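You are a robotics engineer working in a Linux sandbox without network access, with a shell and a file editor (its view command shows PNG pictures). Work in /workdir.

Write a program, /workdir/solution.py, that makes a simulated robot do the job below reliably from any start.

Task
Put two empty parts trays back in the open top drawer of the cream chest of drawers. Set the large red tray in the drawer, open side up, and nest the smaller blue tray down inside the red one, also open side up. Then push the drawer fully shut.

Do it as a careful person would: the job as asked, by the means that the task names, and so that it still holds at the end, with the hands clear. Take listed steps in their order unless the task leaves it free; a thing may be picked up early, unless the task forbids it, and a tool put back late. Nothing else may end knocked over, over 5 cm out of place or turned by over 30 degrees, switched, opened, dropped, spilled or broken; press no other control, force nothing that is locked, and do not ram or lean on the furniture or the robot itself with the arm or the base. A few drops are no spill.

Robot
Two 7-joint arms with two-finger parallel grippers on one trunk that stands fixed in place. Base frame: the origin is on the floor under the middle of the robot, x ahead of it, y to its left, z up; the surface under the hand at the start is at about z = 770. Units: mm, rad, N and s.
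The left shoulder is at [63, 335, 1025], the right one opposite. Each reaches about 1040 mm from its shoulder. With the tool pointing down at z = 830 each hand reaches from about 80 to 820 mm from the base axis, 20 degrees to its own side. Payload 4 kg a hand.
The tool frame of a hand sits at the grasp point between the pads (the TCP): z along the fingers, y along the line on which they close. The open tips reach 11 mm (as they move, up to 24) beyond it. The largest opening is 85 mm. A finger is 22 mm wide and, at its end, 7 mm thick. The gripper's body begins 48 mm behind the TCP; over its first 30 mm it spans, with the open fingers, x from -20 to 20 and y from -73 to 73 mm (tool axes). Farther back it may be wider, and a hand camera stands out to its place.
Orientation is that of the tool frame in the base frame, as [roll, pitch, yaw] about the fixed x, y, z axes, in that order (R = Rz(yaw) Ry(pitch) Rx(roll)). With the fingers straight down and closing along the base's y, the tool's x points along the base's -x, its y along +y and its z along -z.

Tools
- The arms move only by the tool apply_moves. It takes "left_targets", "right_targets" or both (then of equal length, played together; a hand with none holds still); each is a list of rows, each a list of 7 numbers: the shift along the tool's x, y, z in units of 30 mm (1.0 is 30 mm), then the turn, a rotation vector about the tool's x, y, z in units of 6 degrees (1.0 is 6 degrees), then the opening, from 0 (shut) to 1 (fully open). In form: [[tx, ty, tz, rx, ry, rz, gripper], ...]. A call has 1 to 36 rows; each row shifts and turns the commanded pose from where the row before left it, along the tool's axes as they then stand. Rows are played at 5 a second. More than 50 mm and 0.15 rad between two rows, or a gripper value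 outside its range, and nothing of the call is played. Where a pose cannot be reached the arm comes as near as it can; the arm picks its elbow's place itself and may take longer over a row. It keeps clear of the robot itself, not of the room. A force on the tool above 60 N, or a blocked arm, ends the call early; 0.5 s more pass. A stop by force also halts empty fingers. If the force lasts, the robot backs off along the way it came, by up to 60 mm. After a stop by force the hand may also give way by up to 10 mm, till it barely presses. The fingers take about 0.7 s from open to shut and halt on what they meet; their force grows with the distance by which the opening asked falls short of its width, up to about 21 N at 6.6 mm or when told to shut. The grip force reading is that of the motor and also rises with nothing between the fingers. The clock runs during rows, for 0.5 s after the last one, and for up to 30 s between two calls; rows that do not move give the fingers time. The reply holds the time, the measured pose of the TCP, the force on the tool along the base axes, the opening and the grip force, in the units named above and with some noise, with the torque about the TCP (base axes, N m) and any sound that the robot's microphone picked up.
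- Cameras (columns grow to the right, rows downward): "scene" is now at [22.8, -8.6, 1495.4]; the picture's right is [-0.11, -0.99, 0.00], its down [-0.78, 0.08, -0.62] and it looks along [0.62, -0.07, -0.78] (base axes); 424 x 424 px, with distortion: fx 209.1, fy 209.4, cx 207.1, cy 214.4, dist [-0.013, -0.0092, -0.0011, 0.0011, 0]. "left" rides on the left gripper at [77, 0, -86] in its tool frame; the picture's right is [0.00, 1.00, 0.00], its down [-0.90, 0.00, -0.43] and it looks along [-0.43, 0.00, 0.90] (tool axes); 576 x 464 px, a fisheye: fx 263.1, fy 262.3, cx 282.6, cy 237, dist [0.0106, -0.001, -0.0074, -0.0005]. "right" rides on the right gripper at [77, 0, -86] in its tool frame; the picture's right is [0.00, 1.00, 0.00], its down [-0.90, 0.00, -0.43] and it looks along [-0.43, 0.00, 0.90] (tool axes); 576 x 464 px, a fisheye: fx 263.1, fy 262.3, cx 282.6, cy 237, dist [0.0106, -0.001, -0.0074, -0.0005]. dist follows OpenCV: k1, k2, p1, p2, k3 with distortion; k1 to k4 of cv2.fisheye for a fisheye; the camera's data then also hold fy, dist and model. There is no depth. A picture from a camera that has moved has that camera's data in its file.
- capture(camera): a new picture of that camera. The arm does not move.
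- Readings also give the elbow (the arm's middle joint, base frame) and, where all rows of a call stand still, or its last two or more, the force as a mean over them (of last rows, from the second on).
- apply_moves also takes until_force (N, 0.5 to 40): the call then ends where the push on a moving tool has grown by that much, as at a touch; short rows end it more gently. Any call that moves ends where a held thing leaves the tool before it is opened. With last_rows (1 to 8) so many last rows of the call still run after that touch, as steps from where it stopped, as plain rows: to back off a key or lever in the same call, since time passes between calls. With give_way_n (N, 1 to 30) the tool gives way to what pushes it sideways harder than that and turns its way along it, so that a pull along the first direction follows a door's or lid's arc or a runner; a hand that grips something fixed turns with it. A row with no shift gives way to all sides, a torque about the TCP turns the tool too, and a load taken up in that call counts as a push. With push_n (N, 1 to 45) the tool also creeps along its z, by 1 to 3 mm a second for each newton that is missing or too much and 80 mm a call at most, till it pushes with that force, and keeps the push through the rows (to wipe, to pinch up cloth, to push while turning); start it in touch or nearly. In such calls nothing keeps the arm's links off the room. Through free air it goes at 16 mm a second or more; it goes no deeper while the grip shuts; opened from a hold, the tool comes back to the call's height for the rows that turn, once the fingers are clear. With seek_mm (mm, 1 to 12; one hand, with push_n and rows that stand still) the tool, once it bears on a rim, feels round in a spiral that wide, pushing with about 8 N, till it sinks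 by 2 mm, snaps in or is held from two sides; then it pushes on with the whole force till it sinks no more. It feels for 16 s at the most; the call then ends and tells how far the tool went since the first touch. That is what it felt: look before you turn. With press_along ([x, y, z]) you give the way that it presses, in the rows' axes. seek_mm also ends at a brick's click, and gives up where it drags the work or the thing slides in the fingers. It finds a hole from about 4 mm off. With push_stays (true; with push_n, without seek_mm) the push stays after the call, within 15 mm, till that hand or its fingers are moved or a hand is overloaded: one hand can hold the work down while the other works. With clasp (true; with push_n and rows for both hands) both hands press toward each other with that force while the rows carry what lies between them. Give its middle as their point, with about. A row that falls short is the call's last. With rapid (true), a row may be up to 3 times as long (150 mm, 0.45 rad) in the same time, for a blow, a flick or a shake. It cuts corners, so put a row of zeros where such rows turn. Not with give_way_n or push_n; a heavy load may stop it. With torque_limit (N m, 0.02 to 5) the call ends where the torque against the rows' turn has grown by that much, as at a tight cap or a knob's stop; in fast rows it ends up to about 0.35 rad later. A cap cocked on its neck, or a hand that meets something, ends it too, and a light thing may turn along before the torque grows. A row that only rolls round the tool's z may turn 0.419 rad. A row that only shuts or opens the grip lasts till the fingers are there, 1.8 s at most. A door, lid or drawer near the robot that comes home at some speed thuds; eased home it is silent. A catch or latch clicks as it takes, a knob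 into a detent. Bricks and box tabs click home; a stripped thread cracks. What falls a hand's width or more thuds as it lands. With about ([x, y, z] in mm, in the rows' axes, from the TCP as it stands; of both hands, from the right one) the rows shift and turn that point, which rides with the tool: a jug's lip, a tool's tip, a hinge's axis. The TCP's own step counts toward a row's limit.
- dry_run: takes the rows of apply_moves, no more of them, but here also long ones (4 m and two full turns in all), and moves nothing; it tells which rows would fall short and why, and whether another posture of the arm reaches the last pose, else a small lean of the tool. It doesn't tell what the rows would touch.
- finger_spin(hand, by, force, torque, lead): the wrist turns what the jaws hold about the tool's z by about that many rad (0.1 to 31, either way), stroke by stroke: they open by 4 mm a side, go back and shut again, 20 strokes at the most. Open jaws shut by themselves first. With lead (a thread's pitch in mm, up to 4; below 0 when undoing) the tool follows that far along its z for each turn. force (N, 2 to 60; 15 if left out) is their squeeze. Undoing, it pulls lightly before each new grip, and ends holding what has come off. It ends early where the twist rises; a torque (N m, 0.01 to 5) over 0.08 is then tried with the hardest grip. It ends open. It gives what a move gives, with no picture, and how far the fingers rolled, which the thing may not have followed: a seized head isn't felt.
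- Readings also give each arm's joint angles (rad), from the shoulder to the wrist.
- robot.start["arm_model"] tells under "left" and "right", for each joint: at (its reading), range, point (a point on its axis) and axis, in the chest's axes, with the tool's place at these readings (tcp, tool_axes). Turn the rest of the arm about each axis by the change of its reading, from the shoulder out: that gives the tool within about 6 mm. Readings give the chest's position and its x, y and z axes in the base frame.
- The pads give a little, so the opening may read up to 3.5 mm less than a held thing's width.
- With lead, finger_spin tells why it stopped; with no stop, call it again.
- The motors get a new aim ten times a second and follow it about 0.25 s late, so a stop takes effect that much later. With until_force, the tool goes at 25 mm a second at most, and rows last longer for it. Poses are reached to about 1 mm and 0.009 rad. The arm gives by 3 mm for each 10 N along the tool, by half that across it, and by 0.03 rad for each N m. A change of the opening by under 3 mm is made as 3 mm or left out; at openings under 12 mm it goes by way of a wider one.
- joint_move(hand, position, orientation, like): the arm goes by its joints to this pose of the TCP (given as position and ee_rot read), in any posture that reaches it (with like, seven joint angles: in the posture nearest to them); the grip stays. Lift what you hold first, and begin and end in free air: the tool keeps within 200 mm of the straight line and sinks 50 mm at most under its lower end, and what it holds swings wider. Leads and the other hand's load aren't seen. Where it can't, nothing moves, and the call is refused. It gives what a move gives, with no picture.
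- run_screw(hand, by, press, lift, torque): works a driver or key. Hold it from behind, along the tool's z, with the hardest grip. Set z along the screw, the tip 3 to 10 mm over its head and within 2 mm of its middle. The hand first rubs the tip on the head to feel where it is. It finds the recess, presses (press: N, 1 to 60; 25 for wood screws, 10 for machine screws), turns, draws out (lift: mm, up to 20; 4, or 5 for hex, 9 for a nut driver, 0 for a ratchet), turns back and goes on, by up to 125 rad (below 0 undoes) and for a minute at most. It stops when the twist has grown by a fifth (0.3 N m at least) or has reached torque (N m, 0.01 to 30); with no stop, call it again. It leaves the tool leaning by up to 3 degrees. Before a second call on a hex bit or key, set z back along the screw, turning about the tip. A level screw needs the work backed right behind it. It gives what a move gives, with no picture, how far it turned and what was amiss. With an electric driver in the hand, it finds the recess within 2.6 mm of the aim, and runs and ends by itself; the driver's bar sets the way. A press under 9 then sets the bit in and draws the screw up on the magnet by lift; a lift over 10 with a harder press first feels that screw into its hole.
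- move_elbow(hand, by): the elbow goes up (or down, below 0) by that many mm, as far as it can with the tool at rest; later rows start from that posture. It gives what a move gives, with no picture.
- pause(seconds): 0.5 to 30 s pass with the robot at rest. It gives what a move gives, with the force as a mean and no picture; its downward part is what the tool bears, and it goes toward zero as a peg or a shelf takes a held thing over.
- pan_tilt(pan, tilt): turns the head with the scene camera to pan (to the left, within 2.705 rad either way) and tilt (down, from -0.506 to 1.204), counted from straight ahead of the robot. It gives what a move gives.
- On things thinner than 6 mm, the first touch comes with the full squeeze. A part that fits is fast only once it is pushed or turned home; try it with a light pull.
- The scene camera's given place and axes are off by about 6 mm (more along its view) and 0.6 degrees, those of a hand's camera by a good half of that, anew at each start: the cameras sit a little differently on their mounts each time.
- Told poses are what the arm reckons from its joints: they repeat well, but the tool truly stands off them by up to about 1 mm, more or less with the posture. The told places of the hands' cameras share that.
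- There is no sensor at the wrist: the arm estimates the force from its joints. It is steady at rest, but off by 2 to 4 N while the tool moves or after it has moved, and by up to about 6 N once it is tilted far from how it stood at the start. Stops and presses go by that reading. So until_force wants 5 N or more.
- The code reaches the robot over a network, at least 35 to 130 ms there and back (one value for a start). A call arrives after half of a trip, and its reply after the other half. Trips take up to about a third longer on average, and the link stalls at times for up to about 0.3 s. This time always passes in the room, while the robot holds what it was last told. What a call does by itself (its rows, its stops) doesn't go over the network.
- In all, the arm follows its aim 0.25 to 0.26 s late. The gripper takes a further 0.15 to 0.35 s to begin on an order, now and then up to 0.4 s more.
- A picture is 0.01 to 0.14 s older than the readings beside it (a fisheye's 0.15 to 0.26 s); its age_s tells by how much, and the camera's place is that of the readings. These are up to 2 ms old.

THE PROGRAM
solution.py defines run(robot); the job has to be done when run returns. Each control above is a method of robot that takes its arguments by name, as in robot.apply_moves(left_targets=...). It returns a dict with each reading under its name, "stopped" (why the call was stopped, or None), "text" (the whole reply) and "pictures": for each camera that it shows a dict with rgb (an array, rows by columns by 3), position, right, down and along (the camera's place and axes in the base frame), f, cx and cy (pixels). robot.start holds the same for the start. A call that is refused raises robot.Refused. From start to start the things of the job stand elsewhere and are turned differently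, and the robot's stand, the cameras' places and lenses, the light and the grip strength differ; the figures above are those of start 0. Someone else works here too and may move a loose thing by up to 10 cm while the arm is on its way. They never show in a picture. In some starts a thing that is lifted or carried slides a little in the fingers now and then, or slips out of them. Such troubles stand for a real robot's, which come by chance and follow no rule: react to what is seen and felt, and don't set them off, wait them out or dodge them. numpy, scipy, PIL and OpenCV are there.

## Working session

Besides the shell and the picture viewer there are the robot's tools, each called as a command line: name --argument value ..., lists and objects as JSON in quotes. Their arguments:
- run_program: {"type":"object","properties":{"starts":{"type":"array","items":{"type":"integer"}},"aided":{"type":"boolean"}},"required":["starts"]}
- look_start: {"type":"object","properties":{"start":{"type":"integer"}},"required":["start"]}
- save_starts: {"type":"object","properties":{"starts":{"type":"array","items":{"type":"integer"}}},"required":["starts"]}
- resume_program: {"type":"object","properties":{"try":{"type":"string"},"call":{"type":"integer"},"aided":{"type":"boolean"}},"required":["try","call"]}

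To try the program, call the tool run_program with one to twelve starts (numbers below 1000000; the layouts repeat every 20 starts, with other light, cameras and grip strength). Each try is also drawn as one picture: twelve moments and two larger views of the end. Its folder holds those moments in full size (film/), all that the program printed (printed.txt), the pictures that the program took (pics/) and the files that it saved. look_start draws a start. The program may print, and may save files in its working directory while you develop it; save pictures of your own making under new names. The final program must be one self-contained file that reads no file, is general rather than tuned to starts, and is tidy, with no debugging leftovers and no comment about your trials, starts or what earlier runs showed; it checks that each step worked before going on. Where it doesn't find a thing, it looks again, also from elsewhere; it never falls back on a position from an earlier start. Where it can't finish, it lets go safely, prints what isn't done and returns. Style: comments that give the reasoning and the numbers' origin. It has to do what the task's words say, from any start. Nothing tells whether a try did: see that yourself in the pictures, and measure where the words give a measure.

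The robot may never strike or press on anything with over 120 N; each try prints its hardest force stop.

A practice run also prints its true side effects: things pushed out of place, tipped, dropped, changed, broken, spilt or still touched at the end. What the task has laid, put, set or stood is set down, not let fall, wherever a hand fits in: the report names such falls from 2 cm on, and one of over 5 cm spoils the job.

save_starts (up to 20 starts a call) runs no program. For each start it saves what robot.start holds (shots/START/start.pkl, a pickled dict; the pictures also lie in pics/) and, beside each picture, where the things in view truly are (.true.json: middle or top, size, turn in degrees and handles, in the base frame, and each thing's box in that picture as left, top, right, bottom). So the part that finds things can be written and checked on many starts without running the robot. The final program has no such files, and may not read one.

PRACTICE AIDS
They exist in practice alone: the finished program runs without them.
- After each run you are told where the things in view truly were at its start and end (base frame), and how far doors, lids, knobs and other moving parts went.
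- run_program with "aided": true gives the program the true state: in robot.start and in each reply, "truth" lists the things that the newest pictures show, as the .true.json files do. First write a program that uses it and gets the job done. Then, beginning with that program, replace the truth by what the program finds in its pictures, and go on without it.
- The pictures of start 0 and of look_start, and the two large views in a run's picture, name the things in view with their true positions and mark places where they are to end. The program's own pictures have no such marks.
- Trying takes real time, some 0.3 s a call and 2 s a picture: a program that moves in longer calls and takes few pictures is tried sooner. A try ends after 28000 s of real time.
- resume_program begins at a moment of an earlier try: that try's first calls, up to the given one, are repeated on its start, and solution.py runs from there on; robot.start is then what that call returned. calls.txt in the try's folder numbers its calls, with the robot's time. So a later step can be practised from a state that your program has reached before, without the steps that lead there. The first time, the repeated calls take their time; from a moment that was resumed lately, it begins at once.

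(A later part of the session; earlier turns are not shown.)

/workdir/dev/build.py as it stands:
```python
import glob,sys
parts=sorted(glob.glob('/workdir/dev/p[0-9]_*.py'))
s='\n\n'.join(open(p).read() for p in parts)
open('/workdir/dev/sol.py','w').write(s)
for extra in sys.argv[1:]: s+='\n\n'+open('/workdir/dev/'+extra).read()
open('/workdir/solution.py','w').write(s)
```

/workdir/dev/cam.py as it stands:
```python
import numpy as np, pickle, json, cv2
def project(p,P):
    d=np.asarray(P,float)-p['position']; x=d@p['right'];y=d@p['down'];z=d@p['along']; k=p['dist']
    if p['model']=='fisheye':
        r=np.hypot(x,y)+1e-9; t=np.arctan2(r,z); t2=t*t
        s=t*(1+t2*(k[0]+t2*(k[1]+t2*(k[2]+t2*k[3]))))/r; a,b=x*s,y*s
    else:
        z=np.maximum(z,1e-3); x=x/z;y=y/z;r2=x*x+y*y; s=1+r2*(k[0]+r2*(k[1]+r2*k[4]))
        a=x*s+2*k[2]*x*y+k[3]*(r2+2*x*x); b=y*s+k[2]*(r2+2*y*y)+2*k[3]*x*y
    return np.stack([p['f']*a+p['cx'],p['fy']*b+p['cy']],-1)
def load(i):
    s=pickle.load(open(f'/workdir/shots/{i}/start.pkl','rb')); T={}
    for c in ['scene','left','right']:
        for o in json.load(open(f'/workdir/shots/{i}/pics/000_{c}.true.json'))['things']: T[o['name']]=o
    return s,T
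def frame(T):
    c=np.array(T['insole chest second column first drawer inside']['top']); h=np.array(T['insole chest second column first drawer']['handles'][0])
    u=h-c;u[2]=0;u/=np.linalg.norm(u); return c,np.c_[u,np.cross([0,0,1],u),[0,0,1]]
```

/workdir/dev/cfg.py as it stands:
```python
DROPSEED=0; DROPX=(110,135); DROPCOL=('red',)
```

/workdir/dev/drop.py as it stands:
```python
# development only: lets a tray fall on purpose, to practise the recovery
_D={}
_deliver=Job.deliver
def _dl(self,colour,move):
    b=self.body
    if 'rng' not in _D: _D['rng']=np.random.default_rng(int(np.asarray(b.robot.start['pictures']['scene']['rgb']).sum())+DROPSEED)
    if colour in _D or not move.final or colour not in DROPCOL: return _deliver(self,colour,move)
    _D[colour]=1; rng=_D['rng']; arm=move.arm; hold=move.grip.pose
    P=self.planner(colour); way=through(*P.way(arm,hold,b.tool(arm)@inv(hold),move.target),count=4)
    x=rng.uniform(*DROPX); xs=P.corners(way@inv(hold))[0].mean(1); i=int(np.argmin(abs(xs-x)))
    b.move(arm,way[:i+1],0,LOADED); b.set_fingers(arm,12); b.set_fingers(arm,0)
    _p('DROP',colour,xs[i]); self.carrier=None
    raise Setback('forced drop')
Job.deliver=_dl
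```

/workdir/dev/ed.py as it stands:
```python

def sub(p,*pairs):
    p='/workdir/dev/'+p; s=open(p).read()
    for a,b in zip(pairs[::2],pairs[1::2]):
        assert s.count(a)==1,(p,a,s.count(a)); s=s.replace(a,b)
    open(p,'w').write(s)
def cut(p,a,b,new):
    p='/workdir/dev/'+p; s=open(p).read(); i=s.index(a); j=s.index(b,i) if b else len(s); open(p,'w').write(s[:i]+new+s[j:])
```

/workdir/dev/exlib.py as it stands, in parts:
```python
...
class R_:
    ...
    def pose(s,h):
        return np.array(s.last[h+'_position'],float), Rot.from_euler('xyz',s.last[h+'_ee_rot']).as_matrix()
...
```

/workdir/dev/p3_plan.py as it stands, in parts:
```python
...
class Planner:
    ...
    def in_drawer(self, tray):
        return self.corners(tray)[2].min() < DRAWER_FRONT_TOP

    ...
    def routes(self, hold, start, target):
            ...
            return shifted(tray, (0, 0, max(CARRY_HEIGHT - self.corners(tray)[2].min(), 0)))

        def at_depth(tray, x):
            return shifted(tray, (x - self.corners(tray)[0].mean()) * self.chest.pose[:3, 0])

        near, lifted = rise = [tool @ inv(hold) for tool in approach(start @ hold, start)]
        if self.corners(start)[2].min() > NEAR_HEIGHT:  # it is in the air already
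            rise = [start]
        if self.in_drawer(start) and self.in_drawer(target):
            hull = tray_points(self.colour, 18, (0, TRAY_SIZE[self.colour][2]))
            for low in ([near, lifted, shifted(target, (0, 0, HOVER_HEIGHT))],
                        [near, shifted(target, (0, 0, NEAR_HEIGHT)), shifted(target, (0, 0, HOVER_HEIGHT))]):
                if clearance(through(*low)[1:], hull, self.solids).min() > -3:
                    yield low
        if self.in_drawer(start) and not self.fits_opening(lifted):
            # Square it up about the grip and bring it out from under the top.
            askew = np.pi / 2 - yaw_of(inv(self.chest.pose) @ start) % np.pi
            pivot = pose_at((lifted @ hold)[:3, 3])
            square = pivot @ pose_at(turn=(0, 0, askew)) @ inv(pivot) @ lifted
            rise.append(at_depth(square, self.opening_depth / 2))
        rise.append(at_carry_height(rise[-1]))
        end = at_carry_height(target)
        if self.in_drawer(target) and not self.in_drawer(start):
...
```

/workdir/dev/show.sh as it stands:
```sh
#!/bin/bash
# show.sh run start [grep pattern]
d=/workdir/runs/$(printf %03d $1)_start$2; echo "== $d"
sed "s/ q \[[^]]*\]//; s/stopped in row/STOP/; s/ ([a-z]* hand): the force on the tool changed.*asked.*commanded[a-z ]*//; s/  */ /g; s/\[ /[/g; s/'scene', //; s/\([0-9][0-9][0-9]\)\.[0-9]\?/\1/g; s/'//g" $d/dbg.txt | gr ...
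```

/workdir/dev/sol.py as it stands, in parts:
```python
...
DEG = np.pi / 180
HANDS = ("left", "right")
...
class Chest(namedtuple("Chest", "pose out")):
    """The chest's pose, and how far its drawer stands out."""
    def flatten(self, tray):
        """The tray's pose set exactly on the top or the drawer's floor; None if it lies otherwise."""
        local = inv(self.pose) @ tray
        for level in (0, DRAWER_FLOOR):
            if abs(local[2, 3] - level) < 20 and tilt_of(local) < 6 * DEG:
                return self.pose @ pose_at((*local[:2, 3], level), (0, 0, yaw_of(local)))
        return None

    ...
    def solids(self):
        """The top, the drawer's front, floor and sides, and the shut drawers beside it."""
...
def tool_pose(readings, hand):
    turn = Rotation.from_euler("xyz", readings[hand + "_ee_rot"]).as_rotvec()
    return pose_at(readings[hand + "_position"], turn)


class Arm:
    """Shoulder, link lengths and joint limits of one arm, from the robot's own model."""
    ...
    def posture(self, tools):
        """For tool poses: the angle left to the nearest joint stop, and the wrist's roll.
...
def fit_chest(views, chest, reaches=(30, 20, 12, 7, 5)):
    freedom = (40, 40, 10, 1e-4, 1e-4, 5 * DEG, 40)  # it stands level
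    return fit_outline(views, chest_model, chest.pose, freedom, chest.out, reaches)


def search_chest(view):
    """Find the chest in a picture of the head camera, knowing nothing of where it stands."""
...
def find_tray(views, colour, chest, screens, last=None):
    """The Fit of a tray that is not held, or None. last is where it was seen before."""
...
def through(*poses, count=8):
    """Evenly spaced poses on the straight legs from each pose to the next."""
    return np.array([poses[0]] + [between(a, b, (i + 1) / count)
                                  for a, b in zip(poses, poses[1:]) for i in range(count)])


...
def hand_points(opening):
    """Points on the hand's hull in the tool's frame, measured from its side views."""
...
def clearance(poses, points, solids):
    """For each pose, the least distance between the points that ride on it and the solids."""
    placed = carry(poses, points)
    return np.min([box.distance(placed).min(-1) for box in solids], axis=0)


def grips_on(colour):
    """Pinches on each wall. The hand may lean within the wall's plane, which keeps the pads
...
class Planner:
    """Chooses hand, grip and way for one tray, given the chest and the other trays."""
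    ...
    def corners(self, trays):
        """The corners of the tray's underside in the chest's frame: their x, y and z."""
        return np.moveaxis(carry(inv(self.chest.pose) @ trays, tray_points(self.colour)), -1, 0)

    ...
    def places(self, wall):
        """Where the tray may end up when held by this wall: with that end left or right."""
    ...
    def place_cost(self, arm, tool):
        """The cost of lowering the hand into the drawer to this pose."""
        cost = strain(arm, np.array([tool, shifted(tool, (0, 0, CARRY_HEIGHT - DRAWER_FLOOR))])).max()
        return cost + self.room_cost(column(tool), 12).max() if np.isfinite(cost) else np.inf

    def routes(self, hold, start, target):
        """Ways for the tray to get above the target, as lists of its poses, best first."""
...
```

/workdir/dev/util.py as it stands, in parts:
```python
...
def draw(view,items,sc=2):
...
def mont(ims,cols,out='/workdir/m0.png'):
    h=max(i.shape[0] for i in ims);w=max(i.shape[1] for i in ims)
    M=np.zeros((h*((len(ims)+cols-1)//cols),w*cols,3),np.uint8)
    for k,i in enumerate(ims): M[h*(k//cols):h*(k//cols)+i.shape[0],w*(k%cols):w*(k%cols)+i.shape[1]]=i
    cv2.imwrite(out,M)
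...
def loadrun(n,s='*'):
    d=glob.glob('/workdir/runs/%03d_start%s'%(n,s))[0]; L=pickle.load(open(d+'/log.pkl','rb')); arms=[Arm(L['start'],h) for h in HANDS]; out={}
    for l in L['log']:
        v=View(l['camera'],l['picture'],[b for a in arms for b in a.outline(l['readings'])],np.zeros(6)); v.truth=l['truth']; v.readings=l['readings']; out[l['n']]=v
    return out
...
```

```bash
cd /workdir && cp dev/p3_plan.py /tmp/p3_bak.py && cat > /tmp/e.py <<'E'
import sys; sys.path.insert(0,'/workdir/dev')
from ed import *
cut('p3_plan.py','        if self.in_drawer(start) and self.in_drawer(target):','        if self.in_drawer(start) and not self.fits_opening','')
E
python3 /tmp/e.py; echo "DROPSEED=0; DROPX=(110,135); DROPCOL=('blue',)" > dev/cfg.py; python3 dev/build.py hook.py cfg.py drop.py; for s in 1 12; do dev/show.sh 7 $s "PLAN|DROP|SETBACK|thud"; done; dev/show.sh 8 18 "PLAN|DROP|SETBACK|thud"
```

```text
== /workdir/runs/007_start1
PLAN red right w2 lean10 s-23 op44 final (130,23,89)
SETBACK the tray slipped out of the fingers
PLAN red left w2 lean0 s0 op44 final (130,23,89)
SETBACK the tray met something on its way down
SETBACK the tray slipped out of the fingers
PLAN red left w2 lean0 s0 op44 final (130,23,89)
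PLAN blue left w0 lean20 s-19 op44 spot (-124,-240,89)
PLAN blue left w0 lean30 s0 op44 spot (-124,-240,89)
SETBACK the tray slipped out of the fingers
PLAN blue left w0 lean10 s-19 op44 final (130,35,-90)
SETBACK the tray slipped out of the fingers
PLAN blue left w0 lean10 s0 op44 final (130,35,-90)
SETBACK the tray slipped out of the fingers
PLAN blue left w0 lean10 s-19 op44 final (130,35,-90)
SETBACK the tray met something on its way down
PLAN blue left w0 lean10 s-19 op0 final (130,35,-90)
SETBACK the tray met something on its way down
PLAN blue left w0 lean10 s-19 op0 final (130,35,-90)
SETBACK the tray met something on its way down
PLAN none
PLAN none
== /workdir/runs/007_start12
PLAN red right w2 lean30 s24 op44 final (126,24,89)
PLAN blue left w2 lean0 s0 op44 final (124,27,90)
SETBACK the tray met something on its way down
PLAN blue left w2 lean0 s0 op0 final (124,27,90)
SETBACK the tray met something on its way down
PLAN blue left w2 lean0 s0 op0 final (124,27,90)
SETBACK the tray is not where the fingers should hold it
PLAN blue left w2 lean0 s0 op44 final (124,27,90)
SETBACK the tray met something on its way down
PLAN blue left w2 lean0 s0 op0 final (127,55,90)
SETBACK the tray slipped out of the fingers
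== /workdir/runs/008_start18
PLAN red right w0 lean30 s-24 op44 final (129,24,-90)
 #27 t66 r 10 [384 169 931] F [1.3 0.3 0.8] op 0.0 STOP 9 (right hand): the held thing left the tool; the commanded pose is now the measured one thud
SETBACK the tray slipped out of the fingers
PLAN red right w2 lean0 s0 op44 final (129,24,89)
PLAN blue left w2 lean0 s0 op44 final (131,26,89)
```

run_program --starts '[2]' --aided true

```text
start 2: the program ran to its end; ended at 223 s after 93 calls; force stops 0; side effects: done tray was dropped, not set down; picture: runs/014_start2/film.png
truly, at the start (base frame, mm): reject tray middle [695.0, -157.0, 1016.0], turned 94.0 degrees; insole chest second column first drawer inside top [489.0, -24.0, 763.0], turned 173.0 degrees; strap tray middle [767.0, 174.0, 1011.0], turned -26.0 degrees; insole chest second column first drawer middle [460.0, -21.0, 821.0], slid to 300.0 (shut 0.0, open 420.0)
truly, at the end (base frame, mm): reject tray middle [692.0, -73.0, 788.0], turned 84.0 degrees; strap tray middle [691.0, -77.0, 787.0], turned -96.0 degrees; insole chest second column first drawer middle [758.0, -57.0, 821.0], slid to -0.0 (shut 0.0, open 420.0); passed sample tray middle [665.0, -648.0, 1011.0], turned 173.0 degrees; insole chest third column first drawer middle [700.0, -541.0, 821.0], slid to 0.0 (shut 0.0, open 420.0)
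truly, parts that move: insole chest second column first drawer slides from 0 (shut) to 420 (open) mm: 300 at the start, -0 to 300 on the way, -0 at the end; insole chest third column first drawer slides from 0 (shut) to 420 (open) mm: 0 at the start, 0 to 0 on the way, 0 at the end; insole chest second column second drawer slides from 0 (shut) to 420 (open) mm: 0 at the start, 0 to 0 on the way, 0 at the end; insole chest first column first drawer slides from 0 (shut) to 420 (open) mm: 0 at the start, 0 to 0 on the way, 0 at the end
Trying again: forced drop.
Done: the trays are nested in the drawer, and the drawer is shut.
```

```bash
cd /workdir && dev/show.sh 14 2 . 130 | sed -n '/DROP blue/,$p' | grep -v find | head -24; echo; dev/show.sh 8 1 "PLAN|DROP|SETBACK|thud"; dev/show.sh 8 7 "PLAN|DROP|SETBACK|thud"; dev/show.sh 8 12 "PLAN|DROP|SETBACK|thud" | head -5; cat runs/014_start2/calls.txt | sed -n 50,58p | cut -c1-200
```

```text
DROP blue 1226575821977785
SETBACK forced drop
 #50 t111 l 4 [412 79.6 1114] F [-0.6 1. -0.9] op 16.0 
 #51 t114 l 0 [424 548 1149] F [-0.6 0.2 -0.2] op 16.0 
 #53 t119 r 17 [375 -10.1 1148 ] F [2.2 -0.2 0. ] op 16.0 
 #55 t125 r 26 [376 -11. 1150] F [-0.2 -0.9 1.2] op 16.0 
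PLAN blue right w2 lean0 s0 op16 final (129,28,90)
 #57 t130 r 8 [408 79.6 1089] F [0.8 0.9 -0.3] op 16.0 
 #58 t131 r 3 [408 78.4 1089] F [1.6 1. 0.4] op 16.0 
 #59 t139 r 36 7 [408 78.1 917] F [-0.2 1.1 0.8] op 16.0 
 #60 t142 r 12 7 [408 78.3 864 ] F [-1.2 0.4 -0.3] op 16.0 
 #63 t145 r 14 7 [410 78.6 806] F [0.8 -1.3 -0.9] op 16.0 
 #64 t148 r 17 7 [411 78.7 795] F [1.4 0.4 0.3] op 16.0 STOP 9
 #65 t149 r 4 [410 78.7 801] F [1.2 -0.4 0.5] op 16.0 
 #66 t151 r 4 [410 78.6 801] F [1.2 0.1 0.9] op 3.9 
 #69 t155 r 14 [407 81.8 1084] F [0.9 1.2 -2.4] op 3.9 
 #70 t157 r 10 [407 80.3 896] F [0.3 -0.4 0.6] op 3.9 
 #73 t163 r 29 7 [407 81.4 801 ] F [0.8 -0.6 1.2] op 3.9 STOP 24
 #74 t165 r 4 [407 80.6 801] F [-0.3 -0.1 2.3] op 16.0 
 #75 t167 r 7 [407 80.9 856] F [-0.1 0. -0.7] op 16.0 
 #76 t170 r 10 [407 81.3 1029] F [0. 1.2 -1.3] op 16.0 
 #79 t172 r 6 [406 82.3 1114] F [-0.7 1.5 -1. ] op 16.0 
 #80 t178 r 0 [424 -547 1149] F [0.2 0.7 -1.1] op 16.0 
 #81 t183 l 19 [186 11.7 1089] F [-0.6 1.8 0.2] op 0.0 

== /workdir/runs/008_start1
PLAN red right w0 lean0 s-24 op44 final (130,-24,89)
PLAN red right w2 lean30 s24 op44 final (130,23,89)
PLAN blue left w0 lean20 s0 op44 spot (-124,-240,89)
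PLAN blue left w0 lean30 s0 op44 spot (-124,-240,89)
PLAN blue left w2 lean0 s0 op44 final (130,32,90)
SETBACK the left hand did not get to its pose
== /workdir/runs/008_start7
PLAN red right w2 lean0 s0 op44 final (128,24,90)
PLAN blue right w2 lean10 s-19 op44 final (127,28,89)
SETBACK the right hand did not get to its pose
PLAN blue right w2 lean10 s0 op44 final (127,28,89)
== /workdir/runs/008_start12
PLAN red right w2 lean30 s24 op44 final (127,24,89)
 #23 t59 r 27 [438 -64.9 1093 ] F [1.9 0.9 -1.9] op 0.0 STOP 27 (right hand): the held thing left the tool; the commanded pose is now the measured one thud
SETBACK the tray slipped out of the fingers
PLAN red left w2 lean10 s0 op16 final (127,24,89)
50 111.1 s apply_moves
51 114.5 s joint_move
52 114.6 s capture
53 119.0 s apply_moves
54 119.1 s capture
55 124.9 s apply_moves
56 125.0 s capture
57 129.7 s apply_moves
58 130.9 s apply_moves
```

```bash
cd /workdir && cp /tmp/p3_bak.py dev/p3_plan.py && python3 dev/build.py hook.py
```

```text
(no output)
```

run_program --starts '[20,21,22,23,24,25,26,27,28,29,30,31]'

```text
start 20: the program ran to its end; ended at 247 s after 113 calls; force stops 0; side effects: none; picture: runs/015_start20/film.png
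truly, at the start (base frame, mm): reject tray middle [746.0, -3.0, 1026.0], turned -159.0 degrees; insole chest second column first drawer inside top [477.0, -185.0, 773.0], turned -176.0 degrees; strap tray middle [782.0, 382.0, 1021.0], turned -22.0 degrees; insole chest second column first drawer middle [449.0, -187.0, 831.0], slid to 300.0 (shut 0.0, open 420.0)
truly, at the end (base frame, mm): reject tray middle [684.0, -143.0, 798.0], turned -86.0 degrees; strap tray middle [681.0, -138.0, 797.0], turned -86.0 degrees; insole chest second column first drawer middle [748.0, -164.0, 831.0], slid to -0.0 (shut 0.0, open 420.0); passed sample tray middle [753.0, -503.0, 1021.0], turned -176.0 degrees
truly, parts that move: insole chest second column first drawer slides from 0 (shut) to 420 (open) mm: 300 at the start, -0 to 300 on the way, -0 at the end; insole chest first column first drawer slides from 0 (shut) to 420 (open) mm: 0 at the start, 0 to 0 on the way, 0 at the end; insole chest first column second drawer slides from 0 (shut) to 420 (open) mm: 0 at the start, 0 to 0 on the way, 0 at the end
Trying again: the tray slipped out of the fingers.
Trying again: the tray slipped out of the fingers.
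Done: the trays are nested in the drawer, and the drawer is shut.

start 21: the program ran to its end; ended at 230 s after 102 calls; force stops 0; side effects: none; picture: runs/015_start21/film.png
truly, at the start (base frame, mm): reject tray middle [697.0, -330.0, 1015.0], turned -98.0 degrees; insole chest second column first drawer inside top [499.0, -154.0, 762.0], turned -174.0 degrees; strap tray middle [869.0, 316.0, 1010.0], turned 38.0 degrees; insole chest second column first drawer middle [471.0, -157.0, 820.0], slid to 300.0 (shut 0.0, open 420.0)
truly, at the end (base frame, mm): reject tray middle [705.0, -107.0, 787.0], turned -84.0 degrees; strap tray middle [702.0, -100.0, 786.0], turned 97.0 degrees; insole chest second column first drawer middle [769.0, -124.0, 820.0], slid to -0.0 (shut 0.0, open 420.0)
truly, parts that move: insole chest second column first drawer slides from 0 (shut) to 420 (open) mm: 300 at the start, -0 to 300 on the way, -0 at the end; insole chest third column first drawer slides from 0 (shut) to 420 (open) mm: 0 at the start, 0 to 0 on the way, 0 at the end; insole chest first column first drawer slides from 0 (shut) to 420 (open) mm: 0 at the start, 0 to 0 on the way, 0 at the end; insole chest first column second drawer slides from 0 (shut) to 420 (open) mm: 0 at the start, 0 to 0 on the way, 0 at the end
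Trying again: the fingers did not close on the wall as planned.
Done: the trays are nested in the drawer, and the drawer is shut.

start 22: the program ran to its end; ended at 162 s after 68 calls; force stops 0; side effects: none; picture: runs/015_start22/film.png
truly, at the start (base frame, mm): reject tray middle [640.0, -201.0, 1035.0], turned 94.0 degrees; insole chest second column first drawer inside top [433.0, -68.0, 782.0], turned 173.0 degrees; strap tray middle [712.0, 130.0, 1030.0], turned -26.0 degrees; insole chest second column first drawer middle [405.0, -65.0, 840.0], slid to 300.0 (shut 0.0, open 420.0)
truly, at the end (base frame, mm): reject tray middle [637.0, -119.0, 807.0], turned 83.0 degrees; insole chest second column first drawer inside top [731.0, -104.0, 782.0], turned 173.0 degrees; strap tray middle [637.0, -121.0, 806.0], turned -97.0 degrees; insole chest second column first drawer middle [703.0, -100.0, 840.0], slid to -0.0 (shut 0.0, open 420.0); passed sample tray middle [610.0, -691.0, 1030.0], turned 173.0 degrees; insole chest third column first drawer middle [644.0, -585.0, 840.0], slid to 0.0 (shut 0.0, open 420.0)
truly, parts that move: insole chest second column first drawer slides from 0 (shut) to 420 (open) mm: 300 at the start, -0 to 300 on the way, -0 at the end; insole chest third column first drawer slides from 0 (shut) to 420 (open) mm: 0 at the start, 0 to 0 on the way, 0 at the end; insole chest second column second drawer slides from 0 (shut) to 420 (open) mm: 0 at the start, 0 to 0 on the way, 0 at the end; insole chest first column first drawer slides from 0 (shut) to 420 (open) mm: 0 at the start, 0 to 0 on the way, 0 at the end
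Done: the trays are nested in the drawer, and the drawer is shut.

start 23: the program ran to its end; ended at 181 s after 72 calls; force stops 0; side effects: none; picture: runs/015_start23/film.png
truly, at the start (base frame, mm): reject tray middle [786.0, -329.0, 1023.0], turned 102.0 degrees; insole chest second column first drawer inside top [470.0, -167.0, 770.0], turned -176.0 degrees; strap tray middle [619.0, -29.0, 1018.0], turned 1.0 degrees; insole chest second column first drawer middle [442.0, -169.0, 828.0], slid to 300.0 (shut 0.0, open 420.0)
truly, at the end (base frame, mm): reject tray middle [680.0, -178.0, 795.0], turned 93.0 degrees; strap tray middle [683.0, -184.0, 794.0], turned -87.0 degrees; insole chest second column first drawer middle [741.0, -150.0, 828.0], slid to -0.0 (shut 0.0, open 420.0); passed sample tray middle [757.0, -744.0, 1018.0], turned -176.0 degrees
truly, parts that move: insole chest second column first drawer slides from 0 (shut) to 420 (open) mm: 300 at the start, -0 to 300 on the way, -0 at the end
Done: the trays are nested in the drawer, and the drawer is shut.

start 24: the program ran to its end; ended at 176 s after 75 calls; force stops 0; side effects: none; picture: runs/015_start24/film.png
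truly, at the start (base frame, mm): reject tray middle [672.0, -268.0, 1022.0], turned -53.0 degrees; insole chest second column first drawer inside top [469.0, -166.0, 769.0], turned -177.0 degrees; strap tray middle [640.0, 295.0, 1017.0], turned -143.0 degrees; insole chest second column first drawer middle [441.0, -167.0, 827.0], slid to 300.0 (shut 0.0, open 420.0)
truly, at the end (base frame, mm): reject tray middle [671.0, -179.0, 794.0], turned -87.0 degrees; insole chest second column first drawer inside top [769.0, -151.0, 769.0], turned -177.0 degrees; strap tray middle [671.0, -188.0, 793.0], turned 93.0 degrees; insole chest second column first drawer middle [740.0, -152.0, 827.0], slid to -0.0 (shut 0.0, open 420.0)
truly, parts that move: insole chest second column first drawer slides from 0 (shut) to 420 (open) mm: 300 at the start, -0 to 300 on the way, -0 at the end; insole chest first column first drawer slides from 0 (shut) to 420 (open) mm: 0 at the start, 0 to 0 on the way, 0 at the end
Done: the trays are nested in the drawer, and the drawer is shut.

start 25: the program ran to its end; ended at 173 s after 72 calls; force stops 0; side effects: none; picture: runs/015_start25/film.png
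truly, at the start (base frame, mm): reject tray middle [768.0, -254.0, 1021.0], turned 128.0 degrees; insole chest second column first drawer inside top [484.0, -95.0, 768.0], turned 177.0 degrees; strap tray middle [739.0, 212.0, 1016.0], turned -57.0 degrees; insole chest second column first drawer middle [456.0, -93.0, 826.0], slid to 300.0 (shut 0.0, open 420.0)
truly, at the end (base frame, mm): reject tray middle [694.0, -132.0, 793.0], turned 87.0 degrees; insole chest second column first drawer inside top [784.0, -113.0, 768.0], turned 177.0 degrees; strap tray middle [697.0, -141.0, 792.0], turned -93.0 degrees; insole chest second column first drawer middle [755.0, -111.0, 826.0], slid to -0.0 (shut 0.0, open 420.0); passed sample tray middle [701.0, -651.0, 1016.0], turned 177.0 degrees
truly, parts that move: insole chest second column first drawer slides from 0 (shut) to 420 (open) mm: 300 at the start, -0 to 300 on the way, -0 at the end; insole chest second column second drawer slides from 0 (shut) to 420 (open) mm: 0 at the start, 0 to 0 on the way, 0 at the end; insole chest first column first drawer slides from 0 (shut) to 420 (open) mm: 0 at the start, 0 to 0 on the way, 0 at the end; insole chest first column second drawer slides from 0 (shut) to 420 (open) mm: 0 at the start, 0 to 0 on the way, 0 at the end
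Done: the trays are nested in the drawer, and the drawer is shut.

start 26: the program ran to its end; ended at 180 s after 81 calls; force stops 0; side effects: none; picture: runs/015_start26/film.png
truly, at the start (base frame, mm): reject tray middle [810.0, -237.0, 1018.0], turned -49.0 degrees; insole chest second column first drawer inside top [711.0, -337.0, 765.0], turned -138.0 degrees; strap tray middle [573.0, 294.0, 1013.0], turned 172.0 degrees; insole chest second column first drawer middle [690.0, -355.0, 824.0], slid to 300.0 (shut 0.0, open 420.0)
truly, at the end (base frame, mm): strap tray middle [889.0, -218.0, 789.0], turned 132.0 degrees; insole chest second column first drawer middle [914.0, -155.0, 824.0], slid to -0.0 (shut 0.0, open 420.0)
truly, parts that move: insole chest second column first drawer slides from 0 (shut) to 420 (open) mm: 300 at the start, -0 to 300 on the way, -0 at the end; insole chest first column first drawer slides from 0 (shut) to 420 (open) mm: 0 at the start, 0 to 0 on the way, 0 at the end; insole chest second column second drawer slides from 0 (shut) to 420 (open) mm: 0 at the start, 0 to 0 on the way, 0 at the end; insole chest first column second drawer slides from 0 (shut) to 420 (open) mm: 0 at the start, 0 to 0 on the way, 0 at the end
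Trying again: the tray slipped out of the fingers.
Done: the trays are nested in the drawer, and the drawer is shut.

start 27: the program ran to its end; ended at 212 s after 85 calls; force stops 0; side effects: none; picture: runs/015_start27/film.png
truly, at the start (base frame, mm): reject tray middle [834.0, -80.0, 1020.0], turned -165.0 degrees; insole chest second column first drawer inside top [746.0, -338.0, 767.0], turned -137.0 degrees; strap tray middle [511.0, 171.0, 1015.0], turned -54.0 degrees; insole chest second column first drawer middle [725.0, -357.0, 825.0], slid to 300.0 (shut 0.0, open 420.0)
truly, at the end (base frame, mm): reject tray middle [915.0, -211.0, 792.0], turned 133.0 degrees; strap tray middle [916.0, -220.0, 791.0], turned 133.0 degrees; insole chest second column first drawer middle [943.0, -151.0, 825.0], slid to -0.0 (shut 0.0, open 420.0)
truly, parts that move: insole chest second column first drawer slides from 0 (shut) to 420 (open) mm: 300 at the start, -0 to 300 on the way, -0 at the end; insole chest second column second drawer slides from 0 (shut) to 420 (open) mm: 0 at the start, 0 to 0 on the way, 0 at the end; insole chest first column first drawer slides from 0 (shut) to 420 (open) mm: 0 at the start, 0 to 0 on the way, 0 at the end; insole chest first column second drawer slides from 0 (shut) to 420 (open) mm: 0 at the start, 0 to 0 on the way, 0 at the end
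Done: the trays are nested in the drawer, and the drawer is shut.

start 28: the program ran to its end; ended at 222 s after 106 calls; force stops 0; side effects: none; picture: runs/015_start28/film.png
truly, at the start (base frame, mm): reject tray middle [819.0, -116.0, 1030.0], turned 172.0 degrees; insole chest second column first drawer inside top [493.0, 26.0, 777.0], turned 179.0 degrees; strap tray middle [873.0, 219.0, 1025.0], turned 37.0 degrees; insole chest second column first drawer middle [465.0, 26.0, 835.0], slid to 300.0 (shut 0.0, open 420.0)
truly, at the end (base frame, mm): reject tray middle [700.0, -3.0, 802.0], turned 89.0 degrees; insole chest second column first drawer inside top [793.0, 21.0, 777.0], turned 179.0 degrees; strap tray middle [701.0, -9.0, 801.0], turned 89.0 degrees; insole chest second column first drawer middle [765.0, 21.0, 835.0], slid to -0.0 (shut 0.0, open 420.0); passed sample tray middle [733.0, -661.0, 1025.0], turned 179.0 degrees
truly, parts that move: insole chest second column first drawer slides from 0 (shut) to 420 (open) mm: 300 at the start, -0 to 300 on the way, -0 at the end; insole chest third column first drawer slides from 0 (shut) to 420 (open) mm: 0 at the start, 0 to 0 on the way, 0 at the end; insole chest first column first drawer slides from 0 (shut) to 420 (open) mm: 0 at the start, 0 to 0 on the way, 0 at the end
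Trying again: the tray slipped out of the fingers.
Done: the trays are nested in the drawer, and the drawer is shut.

start 29: the program ran to its end; ended at 175 s after 69 calls; force stops 0; side effects: none; picture: runs/015_start29/film.png
truly, at the start (base frame, mm): reject tray middle [804.0, -180.0, 1030.0], turned 51.0 degrees; insole chest second column first drawer inside top [486.0, -144.0, 777.0], turned -173.0 degrees; strap tray middle [633.0, 151.0, 1025.0], turned -179.0 degrees; insole chest second column first drawer middle [458.0, -148.0, 835.0], slid to 300.0 (shut 0.0, open 420.0)
truly, at the end (base frame, mm): reject tray middle [695.0, -143.0, 802.0], turned -83.0 degrees; insole chest second column first drawer inside top [784.0, -108.0, 777.0], turned -173.0 degrees; strap tray middle [697.0, -152.0, 801.0], turned 97.0 degrees; insole chest second column first drawer middle [756.0, -111.0, 835.0], slid to -0.0 (shut 0.0, open 420.0)
truly, parts that move: insole chest second column first drawer slides from 0 (shut) to 420 (open) mm: 300 at the start, -0 to 300 on the way, -0 at the end; insole chest third column first drawer slides from 0 (shut) to 420 (open) mm: 0 at the start, 0 to 0 on the way, 0 at the end; insole chest first column first drawer slides from 0 (shut) to 420 (open) mm: 0 at the start, 0 to 0 on the way, 0 at the end
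Done: the trays are nested in the drawer, and the drawer is shut.

start 30: the program ran to its end; ended at 244 s after 109 calls; force stops 0; side effects: none; picture: runs/015_start30/film.png
truly, at the start (base frame, mm): reject tray middle [741.0, -156.0, 1034.0], turned 172.0 degrees; insole chest second column first drawer inside top [508.0, -176.0, 781.0], turned -175.0 degrees; strap tray middle [744.0, 212.0, 1029.0], turned -179.0 degrees; insole chest second column first drawer middle [480.0, -178.0, 839.0], slid to 300.0 (shut 0.0, open 420.0)
truly, at the end (base frame, mm): reject tray middle [716.0, -135.0, 806.0], turned -86.0 degrees; strap tray middle [713.0, -130.0, 805.0], turned -85.0 degrees; insole chest second column first drawer middle [779.0, -154.0, 839.0], slid to -0.0 (shut 0.0, open 420.0); passed sample tray middle [803.0, -735.0, 1029.0], turned -175.0 degrees
truly, parts that move: insole chest second column first drawer slides from 0 (shut) to 420 (open) mm: 300 at the start, -0 to 300 on the way, -0 at the end; insole chest first column first drawer slides from 0 (shut) to 420 (open) mm: 0 at the start, 0 to 0 on the way, 0 at the end
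Planning anew: the arm cannot carry the tray there.
Trying again: the arm cannot carry the tray there.
Done: the trays are nested in the drawer, and the drawer is shut.

start 31: the program ran to its end; ended at 197 s after 90 calls; force stops 0; side effects: none; picture: runs/015_start31/film.png
truly, at the start (base frame, mm): reject tray middle [574.0, -505.0, 1022.0], turned 89.0 degrees; insole chest second column first drawer inside top [469.0, -273.0, 769.0], turned 173.0 degrees; strap tray middle [810.0, 194.0, 1017.0], turned 54.0 degrees; insole chest second column first drawer middle [441.0, -270.0, 827.0], slid to 300.0 (shut 0.0, open 420.0)
truly, at the end (base frame, mm): reject tray middle [675.0, -320.0, 794.0], turned 83.0 degrees; insole chest second column first drawer inside top [767.0, -309.0, 769.0], turned 173.0 degrees; strap tray middle [670.0, -326.0, 793.0], turned 83.0 degrees; insole chest second column first drawer middle [739.0, -306.0, 827.0], slid to -0.0 (shut 0.0, open 420.0); passed sample tray middle [651.0, -857.0, 1017.0], turned 173.0 degrees
truly, parts that move: insole chest second column first drawer slides from 0 (shut) to 420 (open) mm: 300 at the start, -0 to 300 on the way, -0 at the end; insole chest second column second drawer slides from 0 (shut) to 420 (open) mm: 0 at the start, 0 to 0 on the way, 0 at the end; insole chest first column first drawer slides from 0 (shut) to 420 (open) mm: 0 at the start, 0 to 0 on the way, 0 at the end; insole chest first column second drawer slides from 0 (shut) to 420 (open) mm: 0 at the start, 0 to 0 on the way, 0 at the end
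Done: the trays are nested in the drawer, and the drawer is shut.
```

```bash
cd /workdir && for s in 20 26 28; do dev/show.sh 15 $s "PLAN|DROP|SETBACK|thud|left the" 140; done; dev/show.sh 15 21 . 150 | grep -B9 -A1 "SETBACK"; dev/show.sh 15 30 . 150 | grep -B14 -A6 "SETBACK" | head -50
```

```text
== /workdir/runs/015_start20
PLAN red right w0 lean-20 s-24 op44 final (129,-24,89)
PLAN blue left w2 lean10 s0 op44 spot (-124,-80,89)
 #47 t101 l 22 [627 151 1108] F [0.3 -0.2 -0.7] op 0.0 STOP 16 (left hand): the held thing left the tool; the commanded pose is now the meas
SETBACK the tray slipped out of the fingers
PLAN blue left w2 lean10 s0 op44 spot (-124,-80,89)
 #60 t122 l 13 [622 174 1110] F [-1.4 -0.3 -0.6] op 0.0 STOP 6 (left hand): the held thing left the tool; the commanded pose is now the meas
SETBACK the tray slipped out of the fingers
PLAN blue left w2 lean10 s0 op44 spot (-124,-80,89)
PLAN blue right w0 lean0 s0 op44 final (128,-29,89)
== /workdir/runs/015_start26
PLAN red right w2 lean10 s-23 op44 final (129,23,90)
PLAN blue left w1 lean0 s0 op44 spot (-174,-440,112)
 #45 t92 l 12 [602 246 1092] F [1. 0.4 -0.4] op 0.0 STOP 10 (left hand): the held thing left the tool; the commanded pose is now the measure
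SETBACK the tray slipped out of the fingers
PLAN blue right w2 lean10 s-44 op44 final (129,29,89)
== /workdir/runs/015_start28
PLAN red right w0 lean20 s0 op44 final (131,24,-90)
PLAN red right w0 lean10 s0 op44 final (131,24,-90)
PLAN blue left w0 lean30 s0 op44 spot (-174,-120,0)
PLAN blue left w0 lean30 s0 op44 spot (-124,-160,89)
PLAN blue left w2 lean0 s-19 op44 final (132,34,89)
 #70 t137 l 24 [644 285 1104] F [1.6 3.4 0.7] op 0.0 STOP 5 (left hand): the held thing left the tool; the commanded pose is now the measure
SETBACK the tray slipped out of the fingers
PLAN blue left w2 lean0 s-19 op44 final (132,34,89)
 #55 t119 r 14 [625 -148 1093] F [-0.2 0.5 1.2] op 44.0 
find blue [right] at [702 -52.5 1010] yaw -129 tilt 0.0 sup 1.00
 #58 t122 r 14 7 [625 -148 1038] F [2.1 1.2 1.6] op 44.0 
 #59 t126 r 18 7 [625 -148 1012] F [1.3 1.5 2.5] op 44.0 STOP 16
 #60 t128 r 4 [625 -148 1017] F [1.5 1.6 -2.3] op 44.0 
 #61 t130 r 4 [625 -149 1017] F [2.3 2.2 -0.4] op 0.0 
find blue [right] at [677 17.2 1010] yaw -130 tilt 0.0 sup 1.00
 #64 t132 r 4 [625 -149 1017] F [2.3 2.3 -0.4] op 44.3 
 #65 t134 r 9 [624 -147 1093 ] F [1.5 0.7 -0.6] op 44.3 
SETBACK the fingers did not close on the wall as planned
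 #66 t136 r 4 [625 -148 1120] F [2.2 -0.1 -1.6] op 16.5 
find blue [scene] at [745 205 1026] yaw -180 tilt 0.0 sup 0.98
PLAN red right w2 lean0 s0 op44 final (129,24,89)
 #16 t46 r 18 [604 -139 1109 ] F [1.3 -0.6 -1.6] op 43.9 
find red [right] at [816 -158 1038] yaw -8 tilt 6.1 sup 1.00
PLAN red right w2 lean10 s0 op44 final (129,24,89)
 #19 t48 r 5 [667 -156 1114] F [1.2 1.3 -2.7] op 43.9 
find red [right] at [821 -158 1030] yaw -8 tilt 0.0 sup 0.99
 #22 t50 r 3 [674 -146 1110] F [0.1 -2. -1. ] op 43.9 
find red [right] at [818 -157 1031] yaw -8 tilt 0.0 sup 1.00
 #25 t54 r 14 7 [671 -136 1057 ] F [-1.4 0. -3.3] op 43.9 
 #26 t57 r 18 7 [671 -135 1036] F [1.4 -0.4 -0.5] op 43.9 STOP 13
 #27 t58 r 4 [671 -135 1041] F [0.8 1. -0.8] op 43.9 
 #28 t60 r 4 [672 -135 1041 ] F [1.7 0.2 -1.6] op 4.0 
find red [right] at [817 -157 1031] yaw -8 tilt 0.0 sup 0.94
SETBACK the arm cannot carry the tray there
PLAN none
 #31 t63 r 36 7 [671 -135 1041 ] F [1.7 0.2 -1.2] op 4.0 STOP 4
 #32 t65 r 4 [671 -135 1041] F [1.5 0.7 -2.4] op 15.8 
 #33 t67 r 7 [672 -135 1095] F [1.8 -0.4 -3.3] op 15.8 
 #34 t72 r 4 [673 -135 1121] F [1.6 1.6 -5. ] op 15.8 
 #35 t77 r 0 [424 -548 1171] F [0.7 0.5 -4.5] op 15.8 
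```

View /workdir/runs/015_start26/film.png

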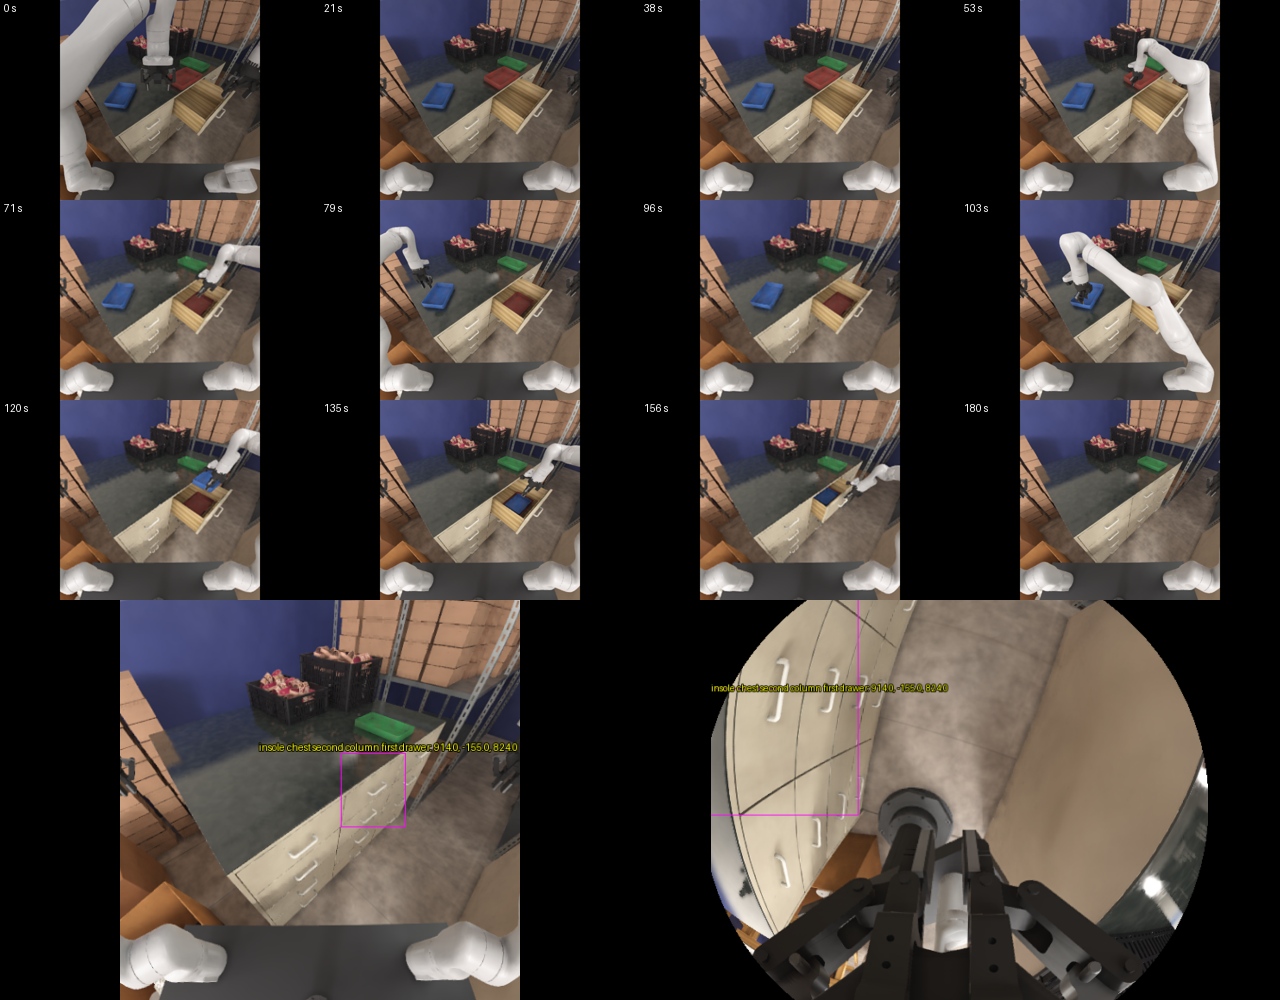

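```bash
cd /workdir && grep "chest \['scene', 'l" runs/015_start30/dbg.txt; grep "^find" runs/015_start30/dbg.txt | head -7; cat > dev/t15.py <<'E'
from util import *
V=loadrun(15,30); L=pickle.load(open('/workdir/runs/015_start30/log.pkl','rb')); arms=[Arm(L['start'],h) for h in HANDS]
ks=sorted(V); print(ks)
f=search_chest(V[ks[0]]); f=fit_chest([V[k] for k in ks[:5]],Chest(f.pose,f.out)); ch=Chest(f.pose,f.out)
tr={c:ch.flatten(find_tray([V[ks[5]]],c,ch,[]).pose) for c in ('blue','green')}
tr['red']=ch.flatten(find_tray([V[29],V[30]],'red',ch,[]).pose)
tool=tool_pose(V[30].readings,'right'); P=Planner(arms,ch,tr,'red'); arm=arms[1]
G=[g for g in grips_on('red') if g.wall==2 and abs(g.pose[1,3])<1 and abs(g.pose[2,0]-np.sin(10*DEG))<.01]
for g in G:
    st=tool@inv(g.pose); print('start',st[:3,3],P.corners(st))
    for pl in P.places(2):
        print('cost',P.place_cost(arm,pl@g.pose))
        for r in P.routes(g.pose,st,pl):
            for tools in (through(*r)@g.pose,through(*(p@g.pose for p in r))):
                sl,ro=arm.posture(tools); x=P.corners(tools@inv(g.pose))[0]
                print('  %.3f %.2f x %.0f %.0f cl %.1f'%(sl.min(),abs(np.unwrap(ro)).max(),x.min(),x.max(),clearance(tools[1:],hand_points(4),P.solids).min()))
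E
python3 dev/t15.py | head -50
```

```text
chest ['scene', 'left', 'right', 'right', 'right'] [ 545.1 -173.4 1006.6] yaw -175.6 out 302.1 sup 0.84 
find red ['scene'] at [ 753.3 -163.3 1031. ] yaw -8 tilt 0.0 sup 1.00
find blue ['scene'] at [ 745.8  205.  1026.6] yaw -180 tilt 0.0 sup 0.98
find green ['scene'] None
find red ['scene', 'right'] at [ 816.6 -158.8 1038.4] yaw -8 tilt 6.1 sup 1.00
find red ['scene', 'right'] at [ 821.4 -158.1 1030.8] yaw -8 tilt 0.0 sup 0.99
find red ['scene', 'right'] at [ 818.6 -157.5 1031.4] yaw -8 tilt 0.0 sup 1.00
find red ['scene', 'right'] at [ 817.7 -157.2 1031.3] yaw -8 tilt 0.0 sup 0.94
[6, 7, 8, 10, 12, 15, 17, 18, 20, 21, 23, 24, 29, 30, 36, 38, 39, 41, 42, 47, 48, 55, 56, 59, 61, 62, 67, 68, 75, 77, 78, 83, 84, 87, 88, 93, 94, 98, 99]
start [ 525.8 -114.8 1007.2] [[-153.4 -109.9  139.4  182.9]
 [-124.8   70.4 -190.1    5.1]
 [   0.9    0.8    0.4    0.3]]
cost inf
  -0.300 2.74 x -234 229 cl 31.6
  -0.300 2.74 x -210 229 cl 31.6
  -0.300 2.71 x -203 229 cl 31.6
  -0.300 2.71 x -168 229 cl 31.6
  -0.300 2.69 x -176 229 cl 31.6
  -0.047 2.69 x -153 229 cl 31.6
  -0.300 2.67 x -153 229 cl 31.6
  -0.042 2.67 x -153 251 cl 31.6
  -0.156 2.60 x -153 259 cl 31.6
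  -0.042 2.60 x -153 296 cl 31.6
cost inf
  -0.042 1.17 x -223 229 cl 31.6
  -0.042 1.17 x -211 229 cl 31.6
  -0.042 1.17 x -193 229 cl 31.6
  -0.042 1.17 x -174 229 cl 31.6
  -0.042 1.17 x -172 229 cl 31.6
  -0.042 1.17 x -153 229 cl 31.6
  -0.042 1.17 x -158 229 cl 31.6
  -0.042 1.17 x -153 229 cl 31.6
  -0.042 1.17 x -153 247 cl 31.6
  -0.042 1.17 x -153 265 cl 31.6
start [ 818.9 -156.7 1007.7] [[-106.  -149.5 -398.8 -442.4]
 [  69.5 -125.7  134.8  -60.4]
 [   0.8    0.9    1.2    1.3]]
cost 0.9427710294377494
  -0.042 1.17 x -442 229 cl 31.6
  -0.042 1.17 x -442 229 cl 31.6
  -0.042 1.17 x -442 229 cl 31.6
  -0.042 1.17 x -442 229 cl 31.6
  -0.042 1.17 x -442 229 cl 31.6
  -0.042 1.17 x -442 229 cl 31.6
  -0.042 1.17 x -442 229 cl 31.6
  -0.042 1.17 x -442 229 cl 31.6
  -0.042 1.17 x -442 229 cl 31.6
  -0.042 1.17 x -442 229 cl 31.6
cost inf
  -0.300 3.14 x -442 229 cl 31.6
  -0.300 3.14 x -442 229 cl 31.6
  -0.043 3.14 x -442 229 cl 31.6
  -0.162 3.14 x -442 229 cl 31.6
  -0.042 3.14 x -442 229 cl 31.6
  -0.042 3.14 x -442 229 cl 31.6
  -0.042 3.14 x -442 229 cl 31.6
  -0.042 3.14 x -442 229 cl 31.6
  -0.042 3.14 x -442 229 cl 31.6
```

```bash
cd /workdir && grep -c "green.*None" runs/015_start*/dbg.txt | tr '\n' ' '; cat > dev/t16.py <<'E'
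from util import *
ims=[]
for s in (30,31,23):
    V=loadrun(15,s); ks=sorted(V)
    f=search_chest(V[ks[0]]); f=fit_chest([V[k] for k in ks[:5]],Chest(f.pose,f.out)); ch=Chest(f.pose,f.out)
    r=find_tray([V[k] for k in ks[:5]],'green',ch,ch.solids()); print(s,r and (r.pose[:3,3],r.support))
    ims+= [draw(V[ks[5]],[],1),draw(V[ks[2]],[],1)]
mont(ims[::2]+ims[1::2],3)
E
python3 dev/t16.py
```

```text
runs/015_start20/dbg.txt:0 runs/015_start21/dbg.txt:0 runs/015_start22/dbg.txt:0 runs/015_start23/dbg.txt:2 runs/015_start24/dbg.txt:0 runs/015_start25/dbg.txt:0 runs/015_start26/dbg.txt:3 runs/015_start27/dbg.txt:1 runs/015_start28/dbg.txt:0 runs/015_start29/dbg.txt:0 runs/015_start30/dbg.txt:4 runs/015_start31/dbg.txt:3 30 None
31 None
23 None
```

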